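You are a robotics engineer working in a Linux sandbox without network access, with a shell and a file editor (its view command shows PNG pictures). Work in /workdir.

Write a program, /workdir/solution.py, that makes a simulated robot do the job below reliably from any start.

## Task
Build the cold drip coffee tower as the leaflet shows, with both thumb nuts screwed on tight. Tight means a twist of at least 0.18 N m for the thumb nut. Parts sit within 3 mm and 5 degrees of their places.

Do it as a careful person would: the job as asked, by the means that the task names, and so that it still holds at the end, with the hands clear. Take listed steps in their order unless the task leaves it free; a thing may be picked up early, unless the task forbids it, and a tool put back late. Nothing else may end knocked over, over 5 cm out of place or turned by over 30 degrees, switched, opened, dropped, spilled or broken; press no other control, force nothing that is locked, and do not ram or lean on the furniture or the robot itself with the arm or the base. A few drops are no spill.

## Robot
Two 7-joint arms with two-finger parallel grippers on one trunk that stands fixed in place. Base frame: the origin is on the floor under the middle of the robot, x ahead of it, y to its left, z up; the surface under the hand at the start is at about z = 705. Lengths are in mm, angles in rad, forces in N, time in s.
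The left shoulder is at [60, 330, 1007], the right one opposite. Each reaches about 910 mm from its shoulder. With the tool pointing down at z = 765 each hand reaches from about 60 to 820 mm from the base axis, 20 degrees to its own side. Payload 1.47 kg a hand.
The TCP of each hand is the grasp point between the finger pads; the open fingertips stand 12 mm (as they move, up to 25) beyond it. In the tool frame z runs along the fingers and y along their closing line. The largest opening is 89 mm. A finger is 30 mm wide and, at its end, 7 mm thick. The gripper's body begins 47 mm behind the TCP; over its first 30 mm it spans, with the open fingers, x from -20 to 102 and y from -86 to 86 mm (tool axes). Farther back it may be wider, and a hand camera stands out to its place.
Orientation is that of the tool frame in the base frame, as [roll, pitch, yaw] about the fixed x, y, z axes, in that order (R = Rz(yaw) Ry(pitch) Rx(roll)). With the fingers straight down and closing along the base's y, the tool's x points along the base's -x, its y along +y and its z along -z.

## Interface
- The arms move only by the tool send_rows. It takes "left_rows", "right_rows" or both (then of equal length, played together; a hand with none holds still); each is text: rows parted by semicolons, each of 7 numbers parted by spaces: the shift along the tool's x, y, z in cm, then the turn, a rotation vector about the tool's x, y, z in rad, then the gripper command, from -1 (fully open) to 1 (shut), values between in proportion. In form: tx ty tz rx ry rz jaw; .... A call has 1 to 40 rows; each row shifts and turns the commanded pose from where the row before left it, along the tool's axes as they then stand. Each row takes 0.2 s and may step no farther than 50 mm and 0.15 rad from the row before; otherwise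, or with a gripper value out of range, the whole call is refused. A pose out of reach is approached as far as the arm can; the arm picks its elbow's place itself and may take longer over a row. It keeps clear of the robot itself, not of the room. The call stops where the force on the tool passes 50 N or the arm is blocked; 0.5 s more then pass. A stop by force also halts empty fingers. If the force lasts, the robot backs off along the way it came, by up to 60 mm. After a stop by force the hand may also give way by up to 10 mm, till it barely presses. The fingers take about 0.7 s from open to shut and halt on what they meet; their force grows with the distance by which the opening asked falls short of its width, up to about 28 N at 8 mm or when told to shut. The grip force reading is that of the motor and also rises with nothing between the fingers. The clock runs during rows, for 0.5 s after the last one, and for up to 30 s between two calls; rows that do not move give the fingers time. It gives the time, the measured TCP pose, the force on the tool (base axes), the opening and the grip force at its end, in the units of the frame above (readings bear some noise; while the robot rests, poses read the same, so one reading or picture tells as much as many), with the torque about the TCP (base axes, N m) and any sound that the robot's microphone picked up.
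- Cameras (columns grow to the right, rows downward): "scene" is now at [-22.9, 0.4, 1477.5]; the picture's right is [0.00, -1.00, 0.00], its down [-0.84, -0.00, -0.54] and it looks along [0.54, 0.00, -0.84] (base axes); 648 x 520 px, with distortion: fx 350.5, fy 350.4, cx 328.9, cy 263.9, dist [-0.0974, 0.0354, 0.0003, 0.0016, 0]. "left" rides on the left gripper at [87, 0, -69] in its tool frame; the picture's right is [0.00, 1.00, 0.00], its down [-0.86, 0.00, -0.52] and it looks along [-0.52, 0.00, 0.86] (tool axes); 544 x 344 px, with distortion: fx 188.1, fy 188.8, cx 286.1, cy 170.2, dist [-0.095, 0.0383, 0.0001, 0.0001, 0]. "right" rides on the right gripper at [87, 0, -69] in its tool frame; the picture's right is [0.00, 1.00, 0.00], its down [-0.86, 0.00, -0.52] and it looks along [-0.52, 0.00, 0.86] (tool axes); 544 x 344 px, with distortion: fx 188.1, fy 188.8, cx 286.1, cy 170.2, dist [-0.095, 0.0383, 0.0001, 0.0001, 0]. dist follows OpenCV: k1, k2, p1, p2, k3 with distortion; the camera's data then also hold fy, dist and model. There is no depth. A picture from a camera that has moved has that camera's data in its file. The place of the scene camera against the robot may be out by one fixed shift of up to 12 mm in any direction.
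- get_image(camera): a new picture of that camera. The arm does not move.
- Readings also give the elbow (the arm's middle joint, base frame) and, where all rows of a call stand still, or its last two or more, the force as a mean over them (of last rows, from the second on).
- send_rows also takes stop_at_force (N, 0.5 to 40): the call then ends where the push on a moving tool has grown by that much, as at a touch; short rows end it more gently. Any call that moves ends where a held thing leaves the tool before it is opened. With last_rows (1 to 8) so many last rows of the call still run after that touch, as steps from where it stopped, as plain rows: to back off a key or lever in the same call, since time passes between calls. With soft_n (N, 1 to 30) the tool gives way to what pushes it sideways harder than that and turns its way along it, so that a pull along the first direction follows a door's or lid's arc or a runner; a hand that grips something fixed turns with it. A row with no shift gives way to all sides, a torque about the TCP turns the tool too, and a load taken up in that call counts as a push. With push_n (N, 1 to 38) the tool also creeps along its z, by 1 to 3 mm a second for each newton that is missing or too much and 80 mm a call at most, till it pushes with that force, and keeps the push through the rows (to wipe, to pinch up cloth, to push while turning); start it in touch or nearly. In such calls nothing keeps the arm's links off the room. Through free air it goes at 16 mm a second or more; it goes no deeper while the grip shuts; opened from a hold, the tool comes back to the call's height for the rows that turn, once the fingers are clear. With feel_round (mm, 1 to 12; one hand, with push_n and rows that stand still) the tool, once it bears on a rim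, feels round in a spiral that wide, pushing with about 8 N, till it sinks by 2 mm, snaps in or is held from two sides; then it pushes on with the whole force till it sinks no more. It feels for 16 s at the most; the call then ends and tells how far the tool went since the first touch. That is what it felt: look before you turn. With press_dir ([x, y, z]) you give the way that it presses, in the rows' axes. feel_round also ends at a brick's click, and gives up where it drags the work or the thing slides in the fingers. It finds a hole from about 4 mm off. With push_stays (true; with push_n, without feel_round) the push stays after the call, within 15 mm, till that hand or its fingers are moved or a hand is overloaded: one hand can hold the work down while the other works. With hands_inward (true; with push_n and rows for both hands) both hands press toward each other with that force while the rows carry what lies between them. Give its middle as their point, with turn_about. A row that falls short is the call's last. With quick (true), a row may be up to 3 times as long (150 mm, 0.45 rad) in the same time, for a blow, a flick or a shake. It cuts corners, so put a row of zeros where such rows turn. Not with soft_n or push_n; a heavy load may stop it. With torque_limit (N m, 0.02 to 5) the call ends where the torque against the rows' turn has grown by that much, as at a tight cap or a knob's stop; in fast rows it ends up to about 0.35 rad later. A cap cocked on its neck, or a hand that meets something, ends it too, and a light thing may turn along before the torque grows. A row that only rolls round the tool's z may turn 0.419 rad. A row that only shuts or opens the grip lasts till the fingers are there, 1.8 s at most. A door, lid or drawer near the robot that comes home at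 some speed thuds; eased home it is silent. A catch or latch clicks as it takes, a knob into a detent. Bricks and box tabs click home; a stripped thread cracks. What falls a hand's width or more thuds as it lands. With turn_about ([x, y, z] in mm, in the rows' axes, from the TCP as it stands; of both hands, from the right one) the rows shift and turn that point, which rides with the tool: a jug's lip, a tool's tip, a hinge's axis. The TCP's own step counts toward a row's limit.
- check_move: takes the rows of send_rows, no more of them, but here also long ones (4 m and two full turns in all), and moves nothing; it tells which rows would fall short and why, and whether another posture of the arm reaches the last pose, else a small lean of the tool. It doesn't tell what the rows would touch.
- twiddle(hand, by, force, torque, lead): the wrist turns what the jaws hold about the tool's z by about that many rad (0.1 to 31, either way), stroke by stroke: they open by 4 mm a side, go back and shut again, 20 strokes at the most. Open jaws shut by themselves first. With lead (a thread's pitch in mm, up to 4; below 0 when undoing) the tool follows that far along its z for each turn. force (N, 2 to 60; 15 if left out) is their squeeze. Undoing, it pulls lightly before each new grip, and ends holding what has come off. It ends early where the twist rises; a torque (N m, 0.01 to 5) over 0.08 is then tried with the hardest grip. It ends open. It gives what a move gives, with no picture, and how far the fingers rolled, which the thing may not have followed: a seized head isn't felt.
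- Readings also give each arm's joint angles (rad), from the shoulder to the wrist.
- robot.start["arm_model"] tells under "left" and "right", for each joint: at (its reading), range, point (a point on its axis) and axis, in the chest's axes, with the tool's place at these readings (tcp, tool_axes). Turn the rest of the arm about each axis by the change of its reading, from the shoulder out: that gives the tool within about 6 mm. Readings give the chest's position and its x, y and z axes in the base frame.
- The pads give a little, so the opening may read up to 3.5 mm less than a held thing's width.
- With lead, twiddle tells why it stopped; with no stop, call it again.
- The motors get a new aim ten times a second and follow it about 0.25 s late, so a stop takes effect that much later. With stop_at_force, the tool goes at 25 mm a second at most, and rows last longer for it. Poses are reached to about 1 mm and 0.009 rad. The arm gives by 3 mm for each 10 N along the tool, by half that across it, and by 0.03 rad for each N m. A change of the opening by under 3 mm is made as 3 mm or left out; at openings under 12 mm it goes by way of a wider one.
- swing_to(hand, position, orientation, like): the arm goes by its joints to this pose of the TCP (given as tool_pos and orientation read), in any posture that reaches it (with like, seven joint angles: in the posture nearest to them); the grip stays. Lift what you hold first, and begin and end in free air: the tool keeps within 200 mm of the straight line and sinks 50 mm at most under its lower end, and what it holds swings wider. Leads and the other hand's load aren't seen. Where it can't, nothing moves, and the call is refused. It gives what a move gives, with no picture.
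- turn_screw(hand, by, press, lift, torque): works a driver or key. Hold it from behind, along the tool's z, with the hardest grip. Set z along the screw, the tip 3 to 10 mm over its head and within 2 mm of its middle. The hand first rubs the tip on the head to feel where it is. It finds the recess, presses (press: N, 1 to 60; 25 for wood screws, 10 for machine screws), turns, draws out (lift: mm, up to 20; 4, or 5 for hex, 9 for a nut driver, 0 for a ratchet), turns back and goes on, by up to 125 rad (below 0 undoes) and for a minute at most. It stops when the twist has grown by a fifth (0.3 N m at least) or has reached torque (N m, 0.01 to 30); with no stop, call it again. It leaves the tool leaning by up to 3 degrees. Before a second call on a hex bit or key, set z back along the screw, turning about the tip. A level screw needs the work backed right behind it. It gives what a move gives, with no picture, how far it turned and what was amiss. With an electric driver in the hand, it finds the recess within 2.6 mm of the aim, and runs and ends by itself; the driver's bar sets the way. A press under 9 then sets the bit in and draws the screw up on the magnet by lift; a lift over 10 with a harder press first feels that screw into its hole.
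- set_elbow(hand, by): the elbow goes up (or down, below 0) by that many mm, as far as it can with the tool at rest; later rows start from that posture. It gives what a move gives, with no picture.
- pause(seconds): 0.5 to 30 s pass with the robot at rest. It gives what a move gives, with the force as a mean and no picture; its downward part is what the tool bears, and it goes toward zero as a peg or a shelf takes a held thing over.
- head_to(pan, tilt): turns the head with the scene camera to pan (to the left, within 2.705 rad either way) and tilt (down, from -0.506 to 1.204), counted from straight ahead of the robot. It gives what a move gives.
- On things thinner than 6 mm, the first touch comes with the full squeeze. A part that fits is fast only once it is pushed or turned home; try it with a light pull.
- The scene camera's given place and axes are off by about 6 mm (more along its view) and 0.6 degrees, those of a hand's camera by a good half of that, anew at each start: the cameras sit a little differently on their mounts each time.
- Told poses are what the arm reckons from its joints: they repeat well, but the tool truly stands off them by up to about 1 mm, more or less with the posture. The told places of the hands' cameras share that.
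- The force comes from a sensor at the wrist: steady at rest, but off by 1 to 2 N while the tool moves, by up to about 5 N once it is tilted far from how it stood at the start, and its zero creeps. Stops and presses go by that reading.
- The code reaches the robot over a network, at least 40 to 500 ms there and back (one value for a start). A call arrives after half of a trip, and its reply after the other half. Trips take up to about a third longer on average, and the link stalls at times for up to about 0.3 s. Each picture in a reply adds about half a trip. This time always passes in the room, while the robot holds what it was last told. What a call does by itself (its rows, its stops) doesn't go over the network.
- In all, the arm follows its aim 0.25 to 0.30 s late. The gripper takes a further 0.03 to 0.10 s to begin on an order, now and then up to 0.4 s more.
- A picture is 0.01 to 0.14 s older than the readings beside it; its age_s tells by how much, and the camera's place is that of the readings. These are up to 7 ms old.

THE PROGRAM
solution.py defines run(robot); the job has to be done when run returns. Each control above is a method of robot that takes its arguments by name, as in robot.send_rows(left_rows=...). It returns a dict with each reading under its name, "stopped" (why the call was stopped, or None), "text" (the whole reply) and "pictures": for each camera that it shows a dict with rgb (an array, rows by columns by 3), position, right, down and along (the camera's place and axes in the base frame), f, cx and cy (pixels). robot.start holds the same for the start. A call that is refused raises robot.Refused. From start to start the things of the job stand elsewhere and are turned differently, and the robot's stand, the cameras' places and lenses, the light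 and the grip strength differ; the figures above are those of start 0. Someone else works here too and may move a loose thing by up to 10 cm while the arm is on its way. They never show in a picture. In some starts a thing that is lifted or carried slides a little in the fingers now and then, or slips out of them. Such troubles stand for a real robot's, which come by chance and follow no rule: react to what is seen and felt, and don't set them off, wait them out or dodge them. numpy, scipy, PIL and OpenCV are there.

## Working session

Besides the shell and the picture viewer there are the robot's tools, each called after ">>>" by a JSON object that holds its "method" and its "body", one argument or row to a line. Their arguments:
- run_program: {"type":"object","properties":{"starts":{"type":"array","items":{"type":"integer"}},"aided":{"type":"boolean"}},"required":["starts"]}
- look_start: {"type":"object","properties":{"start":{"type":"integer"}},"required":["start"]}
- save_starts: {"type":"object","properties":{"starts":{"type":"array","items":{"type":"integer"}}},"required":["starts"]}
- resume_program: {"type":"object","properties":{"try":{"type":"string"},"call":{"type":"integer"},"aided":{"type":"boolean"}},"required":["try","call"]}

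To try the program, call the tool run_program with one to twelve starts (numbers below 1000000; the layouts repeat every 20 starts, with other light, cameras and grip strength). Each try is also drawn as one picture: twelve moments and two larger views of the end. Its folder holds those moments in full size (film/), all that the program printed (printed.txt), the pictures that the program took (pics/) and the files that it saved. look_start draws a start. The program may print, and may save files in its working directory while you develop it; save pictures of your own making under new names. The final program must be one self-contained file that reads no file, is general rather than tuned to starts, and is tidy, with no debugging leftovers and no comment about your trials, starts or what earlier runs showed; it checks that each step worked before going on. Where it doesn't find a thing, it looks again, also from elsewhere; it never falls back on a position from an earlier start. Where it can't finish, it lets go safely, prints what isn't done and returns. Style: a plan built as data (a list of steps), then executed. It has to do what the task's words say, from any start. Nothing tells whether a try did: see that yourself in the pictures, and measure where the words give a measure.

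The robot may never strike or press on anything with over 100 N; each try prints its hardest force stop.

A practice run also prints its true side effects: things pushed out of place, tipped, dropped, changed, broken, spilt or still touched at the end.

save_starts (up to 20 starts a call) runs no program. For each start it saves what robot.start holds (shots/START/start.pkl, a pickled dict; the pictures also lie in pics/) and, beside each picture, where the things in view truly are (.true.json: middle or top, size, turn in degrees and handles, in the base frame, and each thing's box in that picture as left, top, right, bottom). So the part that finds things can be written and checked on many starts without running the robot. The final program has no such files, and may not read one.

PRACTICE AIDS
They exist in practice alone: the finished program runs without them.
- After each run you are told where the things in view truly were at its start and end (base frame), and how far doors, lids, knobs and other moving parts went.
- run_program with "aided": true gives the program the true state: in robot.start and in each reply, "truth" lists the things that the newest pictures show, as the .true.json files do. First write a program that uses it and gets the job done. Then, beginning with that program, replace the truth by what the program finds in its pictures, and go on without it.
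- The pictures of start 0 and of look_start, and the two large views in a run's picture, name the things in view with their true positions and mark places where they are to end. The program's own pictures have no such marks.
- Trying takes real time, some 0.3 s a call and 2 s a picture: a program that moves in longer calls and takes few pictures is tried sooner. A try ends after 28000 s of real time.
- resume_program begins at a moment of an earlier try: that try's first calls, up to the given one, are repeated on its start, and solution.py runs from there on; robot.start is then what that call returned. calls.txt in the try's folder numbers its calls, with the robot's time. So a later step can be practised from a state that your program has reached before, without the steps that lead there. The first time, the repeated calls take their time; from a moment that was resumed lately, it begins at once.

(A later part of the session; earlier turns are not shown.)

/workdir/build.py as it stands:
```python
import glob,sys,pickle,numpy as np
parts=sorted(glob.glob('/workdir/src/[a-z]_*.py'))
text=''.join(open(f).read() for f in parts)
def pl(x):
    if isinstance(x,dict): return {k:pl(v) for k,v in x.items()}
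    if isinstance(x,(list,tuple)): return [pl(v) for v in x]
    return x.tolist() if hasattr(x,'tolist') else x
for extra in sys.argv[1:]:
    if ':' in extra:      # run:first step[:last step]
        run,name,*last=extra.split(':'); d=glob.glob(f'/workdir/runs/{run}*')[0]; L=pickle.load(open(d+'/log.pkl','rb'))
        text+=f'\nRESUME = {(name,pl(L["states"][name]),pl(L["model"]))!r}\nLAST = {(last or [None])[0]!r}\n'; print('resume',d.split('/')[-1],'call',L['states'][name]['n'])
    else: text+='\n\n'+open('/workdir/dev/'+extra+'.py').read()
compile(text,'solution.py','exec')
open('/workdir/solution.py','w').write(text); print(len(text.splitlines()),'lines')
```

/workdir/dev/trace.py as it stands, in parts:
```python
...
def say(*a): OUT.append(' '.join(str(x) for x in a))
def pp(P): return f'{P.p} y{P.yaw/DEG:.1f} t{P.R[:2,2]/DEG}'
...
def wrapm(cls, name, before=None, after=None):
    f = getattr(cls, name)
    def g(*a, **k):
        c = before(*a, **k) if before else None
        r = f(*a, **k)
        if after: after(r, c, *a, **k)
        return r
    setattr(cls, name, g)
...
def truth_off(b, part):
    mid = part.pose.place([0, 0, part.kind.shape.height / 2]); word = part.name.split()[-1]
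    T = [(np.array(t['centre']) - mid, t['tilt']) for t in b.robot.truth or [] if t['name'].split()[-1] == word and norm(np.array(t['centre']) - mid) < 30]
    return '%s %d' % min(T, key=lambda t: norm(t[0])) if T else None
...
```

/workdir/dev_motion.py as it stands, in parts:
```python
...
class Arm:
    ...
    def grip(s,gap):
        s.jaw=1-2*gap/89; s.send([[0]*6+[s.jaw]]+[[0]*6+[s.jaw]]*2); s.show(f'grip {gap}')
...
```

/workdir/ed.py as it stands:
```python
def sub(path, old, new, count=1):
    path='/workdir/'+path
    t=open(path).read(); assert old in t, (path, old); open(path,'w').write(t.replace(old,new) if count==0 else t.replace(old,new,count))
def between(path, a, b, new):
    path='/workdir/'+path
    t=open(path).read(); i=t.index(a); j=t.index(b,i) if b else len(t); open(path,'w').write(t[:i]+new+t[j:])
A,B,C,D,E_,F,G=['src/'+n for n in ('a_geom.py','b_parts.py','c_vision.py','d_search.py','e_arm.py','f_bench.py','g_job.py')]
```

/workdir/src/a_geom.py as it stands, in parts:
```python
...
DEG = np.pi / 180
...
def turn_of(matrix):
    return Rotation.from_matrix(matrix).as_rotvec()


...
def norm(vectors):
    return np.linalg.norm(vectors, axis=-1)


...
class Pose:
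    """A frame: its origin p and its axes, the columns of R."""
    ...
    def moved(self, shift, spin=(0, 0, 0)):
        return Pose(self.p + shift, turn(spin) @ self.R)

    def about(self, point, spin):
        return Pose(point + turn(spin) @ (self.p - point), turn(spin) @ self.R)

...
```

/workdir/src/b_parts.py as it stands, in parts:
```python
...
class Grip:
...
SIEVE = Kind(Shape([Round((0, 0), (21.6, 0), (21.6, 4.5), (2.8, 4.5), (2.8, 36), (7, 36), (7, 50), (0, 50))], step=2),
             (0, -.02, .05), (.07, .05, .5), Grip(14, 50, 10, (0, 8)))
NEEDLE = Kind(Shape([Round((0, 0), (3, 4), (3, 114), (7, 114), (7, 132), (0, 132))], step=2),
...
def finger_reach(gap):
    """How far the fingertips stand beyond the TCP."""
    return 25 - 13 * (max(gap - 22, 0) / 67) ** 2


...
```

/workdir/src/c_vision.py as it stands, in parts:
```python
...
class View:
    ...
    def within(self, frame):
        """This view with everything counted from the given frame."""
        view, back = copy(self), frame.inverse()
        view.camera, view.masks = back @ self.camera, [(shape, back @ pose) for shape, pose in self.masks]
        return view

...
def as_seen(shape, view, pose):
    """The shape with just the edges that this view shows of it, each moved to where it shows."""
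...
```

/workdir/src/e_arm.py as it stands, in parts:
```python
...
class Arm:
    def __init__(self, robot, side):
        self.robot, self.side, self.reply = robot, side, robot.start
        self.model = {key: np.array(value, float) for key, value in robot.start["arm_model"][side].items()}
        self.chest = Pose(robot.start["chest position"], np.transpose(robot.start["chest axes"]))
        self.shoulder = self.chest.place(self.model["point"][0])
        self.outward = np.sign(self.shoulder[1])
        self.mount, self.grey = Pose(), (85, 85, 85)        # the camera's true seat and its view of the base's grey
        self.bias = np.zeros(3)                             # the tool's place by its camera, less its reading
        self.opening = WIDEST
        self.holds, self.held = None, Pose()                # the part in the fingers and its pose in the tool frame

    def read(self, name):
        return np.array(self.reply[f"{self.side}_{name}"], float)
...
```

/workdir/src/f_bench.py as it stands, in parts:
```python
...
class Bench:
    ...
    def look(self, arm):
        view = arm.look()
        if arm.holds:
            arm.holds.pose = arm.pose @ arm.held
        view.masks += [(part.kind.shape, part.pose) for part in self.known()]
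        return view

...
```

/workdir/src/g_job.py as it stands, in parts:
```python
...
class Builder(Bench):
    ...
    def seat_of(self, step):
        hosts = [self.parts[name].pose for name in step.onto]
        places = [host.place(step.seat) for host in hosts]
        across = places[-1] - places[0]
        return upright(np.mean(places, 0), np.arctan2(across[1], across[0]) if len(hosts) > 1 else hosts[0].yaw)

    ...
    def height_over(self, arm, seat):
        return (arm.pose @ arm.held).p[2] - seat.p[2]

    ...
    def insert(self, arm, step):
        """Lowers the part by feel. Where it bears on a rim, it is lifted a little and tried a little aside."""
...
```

```bash
cd /workdir && cat src/g_job.py dev/trace.py dev/screw.py dv.py
```

```text
# ---------------------------------------------------------------- the job

@dataclass
class Step:
    name: str
    kind: Kind
    onto: tuple             # the part that takes it, or the two that it spans
    seat: tuple             # where its underside ends, in their frame
    depth: float            # how far it goes in or on
    ending: str = "seat"    # "seat", "drop" (the fingers cannot follow it all the way) or "screw"


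PLAN = [
    Step("drip jug", JUG, ("tower base",), (0, 0, 19), 5),
    Step("jug funnel", FUNNEL, ("drip jug",), (0, 0, 73), 7),
    Step("first long post", LONG_POST, ("tower base",), (-70, 0, 10), 14),
    Step("second long post", LONG_POST, ("tower base",), (70, 0, 10), 14),
    Step("cup shelf", CUP_SHELF, ("first long post", "second long post"), (0, 0, 139), 26),
    Step("grounds cup", CUP, ("cup shelf",), (0, 0, -18), 30),
    Step("sieve disc", SIEVE, ("grounds cup",), (0, 0, 4), 60, "drop"),
    Step("cup lid", CUP_LID, ("grounds cup",), (0, 0, 57), 7),
    Step("first short post", SHORT_POST, ("first long post",), (0, 0, 151), 14),
    Step("second short post", SHORT_POST, ("second long post",), (0, 0, 151), 14),
    Step("flask shelf", FLASK_SHELF, ("first short post", "second short post"), (0, 0, 85), 22),
    Step("first thumb nut", NUT, ("first short post",), (0, 0, 97), 10, "screw"),
    Step("second thumb nut", NUT, ("second short post",), (0, 0, 97), 10, "screw"),
    Step("water flask", FLASK, ("flask shelf",), (0, 0, -9), 21),
    Step("valve needle", NEEDLE, ("water flask",), (0, 0, 0), 104),
    Step("flask lid", FLASK_LID, ("water flask",), (0, 0, 97), 36),
]

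# Where to try in turn, about the place that the pictures give.
ASIDE = sorted(((x, y) for x in range(-2, 3) for y in range(-2, 3) if abs(x * y) < 4), key=lambda way: np.hypot(*way))


def grasp_of(kind, pitch):
    """The tool's pose in the frame of the part that it grips."""
    grip, axes = kind.grip, tool_axes(0, pitch * DEG)
    return Pose([grip.along, 0, grip.height] - axes[:, 2] * (finger_reach(grip.width) - grip.past), axes)


class Builder(Bench):
    def __init__(self, robot):
        super().__init__(robot, [Part(step.name, step.kind) for step in PLAN])

    def seat_of(self, step):
        hosts = [self.parts[name].pose for name in step.onto]
        places = [host.place(step.seat) for host in hosts]
        across = places[-1] - places[0]
        return upright(np.mean(places, 0), np.arctan2(across[1], across[0]) if len(hosts) > 1 else hosts[0].yaw)

    # ---- choosing a hand and a grasp

    def stance(self, arm, part, pose, pitch, rise):
        """Of the turns of this pose that leave the part the same, the one that the arm takes it best in; and its cost."""
        best, period = (np.inf, None), part.kind.period or 15 * DEG
        way = pose.p - arm.shoulder
        for spin in np.arange(0, 2 * np.pi - 0.01, period):
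            turned = pose @ upright((0, 0, 0), spin)
            tool = turned @ grasp_of(part.kind, pitch)
            cost = abs(turned.yaw - 0.6 * np.arctan2(way[1], way[0])) * 3
            if abs(turned.yaw) > 125 * DEG or cost >= best[0]:
                continue
            room = min(self.clearance(tool.moved(UP * up), part.kind.grip.width + 14, [part] + self.beneath(pose))
                       for up in (0, 25, 50, 80))
            cost += max(0.0, 16 - room) if room > 0 else np.inf
            if cost < best[0] and all(arm.posture(tool.moved(UP * up)) is not None for up in (0, rise)):
                best = cost, turned
        return best

    def beneath(self, pose):
        """The parts of the tower that stand on this pose's axis: the hand is meant to come close to them."""
        return [part for part in self.known() if part.placed and norm((part.pose.p - pose.p)[:2]) < 10]

    def choose(self, part, seat, depth, arms):
        """The arm, the lean of its hand, and the part's pose as it is taken and as it is put."""
        options = []
        for arm in arms:
            for rank, pitch in enumerate(part.kind.grip.pitches):
                cost, taken = self.stance(arm, part, part.pose, pitch, 60)
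                more, put = self.stance(arm, part, seat, pitch, depth + 25) if taken else (np.inf, None)
                if put:
                    options.append((cost + more + 3 * rank + norm(part.pose.p - arm.shoulder) / 50, arm, pitch, taken, put))
        return min(options, key=lambda option: option[0])[1:] if options else None

    # ---- picking up

    def pick(self, arm, part, pitch):
        width, grasp = part.kind.grip.width, grasp_of(part.kind, pitch)
        over = part.kind.shape.height - part.kind.grip.height + 28
        self.use(arm)
        for up in (over + 70, over, 0):
            goal = (part.pose @ grasp).moved(UP * up)
            if up > over:
                self.travel(arm, goal)
                arm.open_to(width + 16)
            elif arm.move(goal, 5, stop_at_force=6) and arm.pose.p[2] > goal.p[2] + 3:
                arm.shift(UP * 40)
                raise Setback(f"the hand met something on its way to the {part.name}")
            near, turned = part.middle, part.pose
            if not self.track(part, self.look(arm)):
                arm.shift(UP * (over + 20 - min(up, over)))
                self.find_again(arm, part, near)
                raise Setback(f"the {part.name} was not where it had been")
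            if not part.kind.period:
                part.pose = part.pose.moved(0, UP * wrap(turned.yaw - part.pose.yaw))
        arm.open_to(0)
        if abs(arm.gap - width) > 3.5:
            arm.open_to(width + 16)
            arm.shift(UP * (over + 20))
            raise Setback(f"the fingers did not close on the {part.name}")
        arm.holds, arm.held = part, self.squared(part.kind, arm.pose.inverse() @ part.pose)
        arm.gripped, part.views = arm.held, []
        arm.go(arm.pose.moved(UP * 25), 8)

    @staticmethod
    def squared(kind, held):
        """The pose in the tool frame after the closing pads have set the part square and midway between them."""
        pads = held.R[:, 1] if kind.period else unit(np.array([0, -1, 0]) + held.R[1, 2] * held.R[:, 2])
        squared, gripped = held.moved(0, np.cross(pads, [0, -1, 0])), (kind.grip.along, 0, kind.grip.height)
        squared.p += held.place(gripped) * [1, 0, 1] - squared.place(gripped)
        return squared

    def see_held(self, arm, view):
        """Measures how the part sits in the fingers, where it may have slid or swung since the last look."""
        part, view = arm.holds, view.within(arm.pose)
        grip = part.kind.grip
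        down, pads = -arm.pose.R[2], arm.held.place((grip.along, 0, grip.height))
        still, free = [.3, .3, .15, .003, .003, .005], [1, .3, .2 + max(grip.sinks) / 5, .003, .03, .005]
        fit = judged(part.kind, [view], arm.held, still, spans=(2, 1.5, 1.5))
        slid = [arm.held.about(pads, [0, swing, 0]).moved(down * sink) for sink in grip.sinks for swing in (0, -.07, .07)]
        best = max((judged(part.kind, [view], pose, free) for pose in slid), key=lambda other: other.score)
        if best.score > 1.2 * fit.score + 0.02:
            fit, part.views, arm.gripped = best, [], best.pose
        part.views = part.views[-3:] + [view]
        arm.held = refine(part.kind.shape, part.views, fit.pose, still, spans=(2, 1.5, 1.5), anchor=arm.gripped).pose
        part.pose = arm.pose @ arm.held

    # ---- putting in place

    def see_hosts(self, step, view):
        for name in step.onto:
            host = self.parts[name]
            host.views = host.views[-2:] + [view]
            host.pose = refine(host.kind.shape, host.views, host.pose, [2, 2, .3, .003, .003, .02], spans=(3, 2, 1.5, 1.5)).pose

    def aim(self, arm, step, yaw, up):
        """The tool's pose that holds the part upright, `up` above its seat."""
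        seat = self.seat_of(step)
        yaw = yaw + (wrap(seat.yaw - yaw, step.kind.period) if step.kind.period else 0)
        return upright(seat.p + UP * up, yaw) @ arm.held.inverse()

    def line_up(self, arm, target):
        """Shifts the held part's underside to the target, as nearly as the arm's steps allow."""
        for _ in range(3):
            miss = target - (arm.pose @ arm.held).p
            if abs(miss[:2]).max() < 0.6 and abs(miss[2]) < 1.5:
                break
            if arm.shift(np.round(miss), 2, stop_at_force=3):
                break

    def bring(self, arm, step, yaw):
        back = -np.array([np.cos(yaw), np.sin(yaw), 0]) * (0 if step.kind.period else 70)
        self.travel(arm, self.aim(arm, step, yaw, step.depth + 45).moved(back))
        for up in (step.depth + 20, step.depth + 8):
            view = self.look(arm)
            self.see_held(arm, view)
            self.see_hosts(step, view)
            goal = self.aim(arm, step, yaw, up)
            arm.go(Pose((*goal.p[:2], max(arm.pose.p[2], goal.p[2])), goal.R))
            arm.go(arm.pose.moved(UP * (goal.p[2] - arm.pose.p[2])), 15)
        view = self.look(arm)
        self.see_held(arm, view)
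        self.see_hosts(step, view)

    def height_over(self, arm, seat):
        return (arm.pose @ arm.held).p[2] - seat.p[2]

    def lower(self, arm, seat, to, step, force=3):
        return arm.shift(UP * (to - self.height_over(arm, seat)), step, stop_at_force=force)

    def insert(self, arm, step):
        """Lowers the part by feel. Where it bears on a rim, it is lifted a little and tried a little aside."""
        seat, end = self.seat_of(step), 11 if step.ending == "drop" else -2.5
        middle, height, tries = seat.p, step.depth, 0
        while tries < len(ASIDE):
            self.line_up(arm, np.r_[middle[:2] + ASIDE[tries], seat.p[2] + height + 3])
            self.lower(arm, seat, end, 1.0)
            reached, tries = self.height_over(arm, seat), tries + 1
            if reached < end + 4.5 or step.ending == "screw":
                return
            if reached < height - 3.5:
                middle, height, tries = (arm.pose @ arm.held).p, reached, 1
            height = max(height, reached)
            arm.shift(UP * (height + 3 - reached), 3)
            self.see_held(arm, self.look(arm))
        raise Trouble(f"the {step.name} does not go into its place")

    def release(self, arm, spare=10):
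        part, arm.holds = arm.holds, None
        part.pose, part.views = arm.pose @ arm.held, []
        arm.open_to(part.kind.grip.width + spare)
        arm.go(arm.pose.moved(UP * 45), 10)

    def screw(self, arm):
        for _ in range(4):
            arm.reply = self.robot.twiddle(hand=arm.side, by=31, force=15, torque=0.25, lead=1.0)
            if "twist" in arm.reply["text"]:
                break

    def carry_out(self, step):
        part = self.parts[step.name]
        arm, pitch, part.pose, put = self.choose(part, self.seat_of(step), step.depth, self.arms)
        self.pick(arm, part, pitch)
        self.bring(arm, step, put.yaw)
        self.insert(arm, step)
        if step.ending == "screw":
            self.screw(arm)
        self.release(arm, 4 if step.ending == "drop" else 10)
        part.pose, part.placed = upright((*part.pose.p[:2], self.seat_of(step).p[2]), part.pose.yaw), True
        arm.open_to(WIDEST)
        view = self.look(arm)
        part.pose, part.views = judged(part.kind, [view], part.pose, [2, 2, .5, .005, .005, .05]).pose, [view]

    def perform(self, step):
        for _ in range(4):
            try:
                return self.carry_out(step)
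            except Setback as setback:
                print(f"{setback}; trying again")
                if isinstance(setback, Slipped):
                    raise
        raise Trouble(f"the {step.name} could not be put in place")


def run(robot):
    builder = Builder(robot)
    builder.survey()
    for step in PLAN:
        builder.perform(step)
    builder.use(None)
# ---- development trace
import pickle, traceback, sys, time
np.set_printoptions(precision=1, suppress=True, linewidth=200)
LOG = {'views': [], 'states': {}, 'fits': []}
OUT = []; BRIEF = []
def say(*a): OUT.append(' '.join(str(x) for x in a))
def pp(P): return f'{P.p} y{P.yaw/DEG:.1f} t{P.R[:2,2]/DEG}'
class Spy:
    def __init__(s, robot): s.r = robot; s.n = 0; s.start = robot.start; s.Refused = robot.Refused; s.pic = None
    def __getattr__(s, k):
        f = getattr(s.r, k)
        def call(**kw):
            r = f(**kw); s.n += 1
            if k == 'get_image': s.pic = r['pictures'][kw['camera']]; s.truth = r.get('truth'); return r
            side = kw.get('hand') or ('left' if 'left_rows' in kw else 'right')
            g = lambda n: np.array(r[side + '_' + n])
            opt = {a: b for a, b in kw.items() if 'rows' not in a and a not in ('like', 'orientation', 'position', 'hand')}
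            say(f'   {s.n} {k[:4]} {side[0]} {g("tool_pos")} F{g("wrist_force")} T{g("ft_torque")*1000} gap {g("finger_gap")} j6 {g("joint angles")[5]:.1f} el {g("elbow")[2]:.0f}', opt or '', (r['stopped'] or '')[:75], r.get('sound') or '')
            if k == 'twiddle' or 'thud' in r['text'] or 'click' in r['text']: say('      TEXT', ' | '.join(l for l in r['text'].splitlines() if not l.startswith(('left', 'right', 'chest', 'head', 'clock'))))
            return r
        return call
def wrapm(cls, name, before=None, after=None):
    f = getattr(cls, name)
    def g(*a, **k):
        c = before(*a, **k) if before else None
        r = f(*a, **k)
        if after: after(r, c, *a, **k)
        return r
    setattr(cls, name, g)
def _look(v, c, b, arm):
    v.n = b.robot.n
    LOG['views'].append(dict(n=v.n, pic=b.robot.pic, side=arm.side, tool=(arm.pose.p, arm.pose.R), gap=arm.gap, mount=(arm.mount.p, arm.mount.R), grey=arm.grey,
                             holds=arm.holds and arm.holds.name, parts={p.name: (p.pose.p, p.pose.R) for p in b.known()}, truth=b.robot.truth))
    say(f'   {v.n} look')
wrapm(Bench, 'look', after=_look)
SC = []
def truth_off(b, part):
    mid = part.pose.place([0, 0, part.kind.shape.height / 2]); word = part.name.split()[-1]
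    T = [(np.array(t['centre']) - mid, t['tilt']) for t in b.robot.truth or [] if t['name'].split()[-1] == word and norm(np.array(t['centre']) - mid) < 30]
    return '%s %d' % min(T, key=lambda t: norm(t[0])) if T else None
_j = judged
def judged(*a, **k):
    f = _j(*a, **k); SC.append(round(float(f.score), 2)); return f
wrapm(Bench, 'track', lambda b, p, v: (SC.clear(), p.pose)[1], lambda r, c, b, p, v: say('  track', p.name, r, 'moved', p.pose.p - c.p, pp(p.pose), SC[:4], 'true', truth_off(b, p)))
wrapm(Builder, 'see_held', lambda b, a, v: (SC.clear(), a.pose @ a.held)[1], lambda r, c, b, a, v: say('  held d', a.holds.pose.p - c.p, turn_of(a.holds.pose.R @ c.R.T) / DEG, 'is', pp(a.holds.pose), SC[0], max(SC[1:]), 'SLID' if len(a.holds.views) == 1 and max(SC[1:]) > 1.2 * SC[0] + .02 else '', 'true', truth_off(b, a.holds)))
wrapm(Builder, 'see_hosts', lambda b, s, v: b.seat_of(s), lambda r, c, b, s, v: say('  seat d', b.seat_of(s).p - c.p, pp(b.seat_of(s)), [pp(b.parts[n].pose) for n in s.onto] if len(s.onto) > 1 else ''))
wrapm(Builder, 'line_up', after=lambda r, c, b, a, t: say('  lined up, off', (a.pose @ a.held).p - t))
wrapm(Builder, 'lower', after=lambda r, c, b, a, s, *x, **k: say('  lowered to', round(b.height_over(a, s), 1), 'for', x[0], 'STOP' if r else ''))
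wrapm(Builder, 'choose', after=lambda r, c, b, p, *x: say('  choose', r and (r[0].side, r[1], round(r[2].yaw / DEG), round(r[3].yaw / DEG))))
def _state(b, step):
    LOG['states'][step.name] = dict(n=b.robot.n, active=b.active and b.active.side, arms=[dict(mount=(a.mount.p.tolist(), a.mount.R.tolist()), grey=list(map(float, a.grey)), opening=a.opening) for a in b.arms],
                                    parts={p.name: (p.pose.p.tolist(), p.pose.R.tolist(), p.placed) for p in b.known()})
    say(f'== {step.name} at call {b.robot.n}'); return len(OUT), time.time(), b.robot.n
def _done(r, c, b, step):
    p = b.parts[step.name]; say('  placed', pp(p.pose), 'off', p.pose.p - b.seat_of(step).p, SC[-1:], 'true', truth_off(b, p))
    part = OUT[c[0]:]
    n = sum("lined up" in l for l in part); slid = sum('SLID' in l for l in part)
    BRIEF.append(f"{step.name.split()[-1]} {[l.split()[2] for l in part if 'lowered' in l][-1]}" + (f' x{n}' if n > 1 else '') + ' slid' * slid)
wrapm(Builder, 'perform', _state, _done)
wrapm(Bench, 'survey', after=lambda r, c, b: [say('  found', p.name, pp(p.pose)) for p in b.known()])
_run = run
RESUME = LAST = None
def run(robot):
    spy = Spy(robot)
    try:
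        if RESUME:
            name, st, model = RESUME; spy.n = st['n']; spy.start = {**model, **robot.start}
            def restore(b):
                for a, d in zip(b.arms, st['arms']):
                    a.mount, a.grey, a.opening = Pose(*d['mount']), d['grey'], d['opening']; a.send([np.zeros(6)])
                    if a.side == st['active']: b.active = a
                for k, (p, R, placed) in st['parts'].items(): b.parts[k].pose, b.parts[k].placed = Pose(p, R), placed
            Bench.survey = restore
            i = [s.name for s in PLAN].index(name); perform = Builder.perform
            Builder.perform = lambda b, s: perform(b, s) if i <= PLAN.index(s) <= ([x.name for x in PLAN].index(LAST) if LAST else 99) else None
        LOG['model'] = {k: spy.start.get(k) for k in ('arm_model', 'chest position', 'chest axes')}
        _run(spy)
    except Exception:
        say(traceback.format_exc()); print(traceback.format_exc()[-250:])
    finally:
        print(', '.join(BRIEF))
        open('trace.txt', 'w').write('\n'.join(OUT) + '\n'); pickle.dump(LOG, open('log.pkl', 'wb'))
def _screw(b, a):
    robot = b.robot; y0 = a.pose.p[1]; a.holds, keep = None, a.holds
    def truth(tag, s=None):
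        T = robot.get_image(camera='scene').get('truth', []) + robot.get_image(camera='right').get('truth', [])
        T = {(t['name'][:5], t['centre'][2] > 900): (t['centre'], t['yaw'], t['tilt']) for t in T if abs(t['centre'][1] - y0) < 10}
        say(f'SCREW {tag} {a.pose.p} hd {a.pose.yaw / DEG:.1f} j7 {a.read("joint angles")[6]:.1f} F{a.force} T{a.read("ft_torque") * 1000} {(s or "")[:20]} {[v for k, v in sorted(T.items())]}'.replace('.0,', ','))
    def roll(by, step=0.3, lead=1.25, **k):
        n = int(np.ceil(abs(by) / step))
        return a.send([[0, 0, by / n * lead / 2 / np.pi / 10, 0, 0, by / n]] * n + [np.zeros(6)], **k)
    truth('start')
    s = roll(1.5, 0.1, torque_limit=0.1); truth('roll', s)
    for k in range(20):
        a.open_to(34); h = a.pose.yaw; roll(-(1.3 - h), 0.41, 0); a.open_to(0)
        s = roll(2.6, 0.15, torque_limit=0.08)
        if s or k % 4 == 0: truth(f'roll {k}', s)
        if s: break
    for k in range(20):
        roll(0.04, 0.02); truth('tighten')
        if abs(a.read('ft_torque')[2]) > 0.3: break
    a.open_to(34); truth('open'); a.open_to(0); truth('shut')
    for k in range(5):
        roll(-0.02, 0.02); truth('back')
    a.open_to(34); truth('open'); a.open_to(0); truth('shut')
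    for k in range(7):
        roll(0.02, 0.02); truth('again')
    a.holds = keep
Builder.screw = _screw
import glob,pickle,json,sys,time
import lib
from lib import stack,ortho,dirs
for f in sorted(glob.glob('/workdir/src/[a-z]_*.py')): exec(compile(open(f).read(),f,'exec'))
np.set_printoptions(precision=2,suppress=True,linewidth=200)
def draw(view,items,scale=2,crop=None,others=()):
    """items: (shape,pose)"""
    im=cv2.resize(np.clip(view.image,0,255).astype(np.uint8)[:,:,::-1],None,fx=scale,fy=scale,interpolation=cv2.INTER_CUBIC)
    allp=[]
    for shape,pose in items:
        p,t=view.edges(shape,pose)
        if not len(p): continue
        uv=(view.project(pose.place(p))+0.5)*scale-0.5; allp.append(uv)
        for q in uv: cv2.circle(im,tuple(np.round(q).astype(int)),1 if scale>3 else 0,(255,0,255),-1)
    if crop is not None and allp:
        uv=np.vstack(allp); a=np.maximum(uv.min(0)-crop*scale,0).astype(int); b=(uv.max(0)+crop*scale).astype(int); im=im[a[1]:b[1],a[0]:b[0]]
    return im
def ps(P): return f'{np.round(P.p,2)} yaw {P.yaw/DEG:.2f} tilt {np.round(P.R[:2,2]/DEG,2)}'
MOUNT0={'right':Pose([-3.43,2.68,-4.1],turn(np.array([-.16,-.1,.4])*DEG)),'left':Pose([-1.38,2.2,-.39],turn(np.array([-.57,.16,-.1])*DEG))}
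def calpic(p,mount):
    c=View(p,mount).camera; q=dict(p); q.update(position=c.p,right=c.R[:,0],down=c.R[:,1],along=c.R[:,2]); return q
SH={'tower base':BASE,'long post':LONG_POST,'short post':SHORT_POST,'drip jug':JUG,'jug funnel':FUNNEL,'cup shelf':CUP_SHELF,'grounds cup':CUP,'sieve disc':SIEVE,'cup lid':CUP_LID,'flask shelf':FLASK_SHELF,'water flask':FLASK,'valve needle':NEEDLE,'flask lid':FLASK_LID,'thumb nut':NUT}
KIND=dict(SH); SH={k:v.shape for k,v in KIND.items()}
def truepose(t): return upright(np.array(t['centre'])-[0,0,t['size'][2]/2],t['yaw']*DEG)
def toolpose(r,h): return Pose(r[h+'_tool_pos'],Rotation.from_euler('xyz',r[h+'_orientation']).as_matrix())
def runlog(run): return pickle.load(open(glob.glob(f'/workdir/runs/{run}*')[0]+'/log.pkl','rb'))
NAMES={s.name:s.kind for s in PLAN}; NAMES['tower base']=BASE
def logview(L,n):
    d=next(v for v in L['views'] if v['n']==n); v=View(d['pic'],Pose(*d['mount']),d['grey']); v.tool=Pose(*d['tool']); v.d=d
    v.parts={k:Pose(*p) for k,p in d['parts'].items()}
    v.masks=[(hand_shape(round(d['gap'])),v.tool)]+[(NAMES[k].shape,p) for k,p in v.parts.items()]
    return v
```

```bash
cd /workdir && cat tmp/u7.py && ls runs
```

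```text
import sys; sys.path.insert(0,'/workdir')
from dv import *
def tr(v,name,near):
    T=[t for t in v.d['truth'] if t['name'].split()[-1]==name.split()[-1] and norm(np.array(t['centre'])-near)<40]
    return T and T[0]
for run in sys.argv[1:]:
    L=runlog(run); V=L['views']
    for i,d in enumerate(V):
        name=d['holds']
        if not name or V[i-1]['holds']: continue
        kind=NAMES[name]; grip=kind.grip; v0=logview(L,V[i-1]['n'])
        P=refine(kind.shape,[v0],v0.parts[name],[1,1,.05,kind.lean/5,kind.lean/5,.02],spans=(2,1.5,1.5)).pose
        if not kind.period: P=P.moved(0,UP*wrap(v0.tool.yaw-P.yaw))
        seen=as_seen(kind.shape,v0,P); held0=Builder.squared(kind,v0.tool.inverse()@P)
        mid=[0,0,kind.shape.height/2]; t0=tr(v0,name,P.place(mid)); b0=t0 and v0.tool.local(t0['centre'])-v0.tool.local(P.place(mid))
        print(run,name,len(seen.edges(0)[0]))
        for d in V[i:i+3]:
            if d['holds']!=name: break
            v=logview(L,d['n']); w=v.within(v.tool); w.masks=[m for m in w.masks if m[0] is not kind.shape]; down=-v.tool.R[2]; pads=held0.place((grip.along,0,grip.height))
            still=refine(seen,[w],held0,[.3,.5,.15,.005,.003,.005],spans=(2,1.5,1.5))
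            fits=[refine(seen,[w],held0.about(pads,[0,s,0]).moved(down*k),[1,.5,1.5,.005,.02,.005],spans=(3,2,1.5,1.5)) for k in (0,3,6,9) for s in (0,-.07,.07)]
            f=max(fits,key=lambda f:f.score); t=tr(v,name,v.tool.place(held0.place(mid)))
            A=held0.R.T
            print('    still %.2f'%still.score,'first %.2f'%fits[0].score,'best %.2f'%f.score,'d',np.round(A@(f.pose.place(mid)-held0.place(mid)),1),np.round(turn_of(A@f.pose.R)/DEG,1),'true d',t and t0 and np.round(A@(v.tool.local(t['centre'])-b0-held0.place(mid)),1),t and t['tilt'])
002_start17
003_start0
004_start0
005_start0
006_start0
007_start0
008_start15
009_start0
009_start1
009_start2
009_start3
009_start4
009_start5
009_start6
009_start7
009_start8
009_start9
010_start10
010_start11
010_start12
010_start13
010_start14
010_start15
010_start16
010_start17
010_start18
010_start19
011_start1
012_start1
013_start1
014_start1
015_start1
016_start1
017_start0
017_start2
```

```bash
cd /workdir && cat > tmp/e1.py <<'EOF'
import sys; sys.path.insert(0,'/workdir')
from ed import *
sub(B,"Grip(14, 50, 10, (0, 8))","Grip(14, 50, 9, (0, 8))")
sub(E_,"""        self.holds, self.held = None, Pose()                # the part in the fingers and its pose in the tool frame
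""","""        self.holds, self.held = None, Pose()                # the part in the fingers and its pose in the tool frame
        self.outline = None                                 # its edges as they showed when it was gripped
""")
sub(G,"""        arm.gripped, part.views = arm.held, []
        arm.go""","""        view = self.look(arm).within(arm.pose)
        arm.held = refine(part.kind.shape, [view], arm.held, STILL, spans=(2, 1.5, 1.5)).pose
        arm.outline = as_seen(part.kind.shape, view, arm.held)
        arm.go""")
between(G,"        still, free = [.3","        part.pose = arm.pose @ arm.held\n\n    # ---- putting","""        still = refine(arm.outline, [view], arm.held, STILL, spans=(2, 1.5, 1.5))
        slid = [arm.held.about(pads, [0, swing, 0]).moved(down * sink) for sink in grip.sinks for swing in (0, -.06, .06)]
        fits = [refine(arm.outline, [view], pose, [.7, .3, .2 + max(grip.sinks) / 6, .003, .02, .005], spans=(3, 2, 1.5, 1.5))
                for pose in slid]
        best = max(fits, key=lambda fit: fit.score * (1 - 1.5 * norm(turn_of(fit.pose.R @ arm.held.R.T))))
        if best.score > 1.25 * still.score:
            arm.held = best.pose
""")
sub(G,"# Where to try in turn","STILL = [.3, .3, .15, .003, .003, .005]     # the slack of a part that has stayed put in the fingers\n# Where to try in turn")
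sub(G,"""        seat, end = self.seat_of(step), 11 if step.ending == "drop" else -2.5
""","""        seat, end = self.seat_of(step), -2.5
        if step.ending == "drop":       # only the thin ends of the fingers fit into the host
            end = self.height_over(arm, seat) - (arm.pose.p[2] - finger_reach(arm.gap) - self.parts[step.onto[0]].top + 7)
""")
sub(G,"(0, 0, 0), 104)","(0, 0, 4), 100)")
T='dev/trace.py'
between(T,"wrapm(Builder, 'see_held'","wrapm(Builder, 'see_hosts'","""RS = []
_r = refine
def refine(*a, **k):
    f = _r(*a, **k); RS.append(round(float(f.score), 2)); return f
wrapm(Builder, 'see_held', lambda b, a, v: (RS.clear(), a.held)[1], lambda r, c, b, a, v: say('  held d', a.holds.pose.p - (a.pose @ c).p, turn_of(a.holds.pose.R @ (a.pose @ c).R.T) / DEG, 'is', pp(a.holds.pose), RS[0], max(RS[1:]), 'SLID' if a.held is not c else '', 'true', truth_off(b, a.holds)))
""")
EOF
python3 tmp/e1.py && python3 build.py trace screw
```

```text
1256 lines
```

>>> {"method": "run_program", "body": {
  "starts": [0],
  "aided": true
}}

```text
start 0: the program ran to its end; ended at 1282 s after 904 calls; force stops 0; side effects: none; picture: runs/018_start0/film.png
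truly, at the start (base frame, mm): tower base middle [462.0, -40.0, 717.0], turned -90.0 degrees; long post middle [575.0, -240.0, 792.0], turned -96.0 degrees; short post middle [560.0, -379.0, 762.0], turned -96.0 degrees; long post middle [568.0, -309.0, 792.0], turned -96.0 degrees; short post middle [552.0, -448.0, 762.0], turned -96.0 degrees; drip jug middle [513.0, 155.0, 749.0], turned -84.0 degrees; jug funnel middle [330.0, 142.0, 719.0], turned -84.0 degrees; cup shelf middle [364.0, -285.0, 723.0], turned 60.0 degrees; grounds cup middle [506.0, 257.0, 741.0], turned -84.0 degrees; sieve disc middle [404.0, 296.0, 734.0], turned -84.0 degrees; cup lid middle [320.0, 237.0, 719.0], turned -84.0 degrees; flask shelf middle [489.0, -295.0, 723.0], turned -96.0 degrees; water flask middle [491.0, 358.0, 761.0], turned -84.0 degrees; valve needle middle [417.0, 198.0, 775.0], turned -84.0 degrees; flask lid middle [310.0, 331.0, 719.0], turned -84.0 degrees; thumb nut middle [388.0, -425.0, 718.0], turned -96.0 degrees
truly, at the end (base frame, mm): tower base middle [462.0, -40.0, 717.0], turned -90.0 degrees; long post middle [462.0, -110.0, 797.0], turned -91.0 degrees; short post middle [463.0, 30.0, 919.0], turned -6.0 degrees; long post middle [463.0, 30.0, 798.0], turned -3.0 degrees; short post middle [462.0, -110.0, 919.0], turned 87.0 degrees; drip jug middle [462.0, -40.0, 763.0], turned -112.0 degrees; jug funnel middle [462.0, -41.0, 806.0], turned -99.0 degrees; cup shelf middle [462.0, -40.0, 860.0], turned 90.0 degrees; grounds cup middle [463.0, -40.0, 868.0], turned -164.0 degrees; cup lid middle [463.0, -40.0, 903.0], turned -148.0 degrees; flask shelf middle [463.0, -40.0, 957.0], turned -90.0 degrees; water flask middle [462.0, -41.0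, 993.0], turned -144.0 degrees; valve needle middle [462.0, -42.0, 1011.0], turned -129.0 degrees; flask lid middle [463.0, -42.0, 1048.0], turned -45.0 degrees; thumb nut middle [462.0, -110.0, 972.0], turned -81.0 degrees; thumb nut middle [463.0, 30.0, 972.0], turned -74.0 degrees
jug -0.9, funnel 0.6, post -0.5, post -0.3 x3, shelf 0.4, cup 0.2, disc 10.5, lid 0.2, post -0.7 x11, post -0.2, shelf 0.9, nut 8.6, nut 6.9, flask -0.9, needle 0.3, lid -0.3
```

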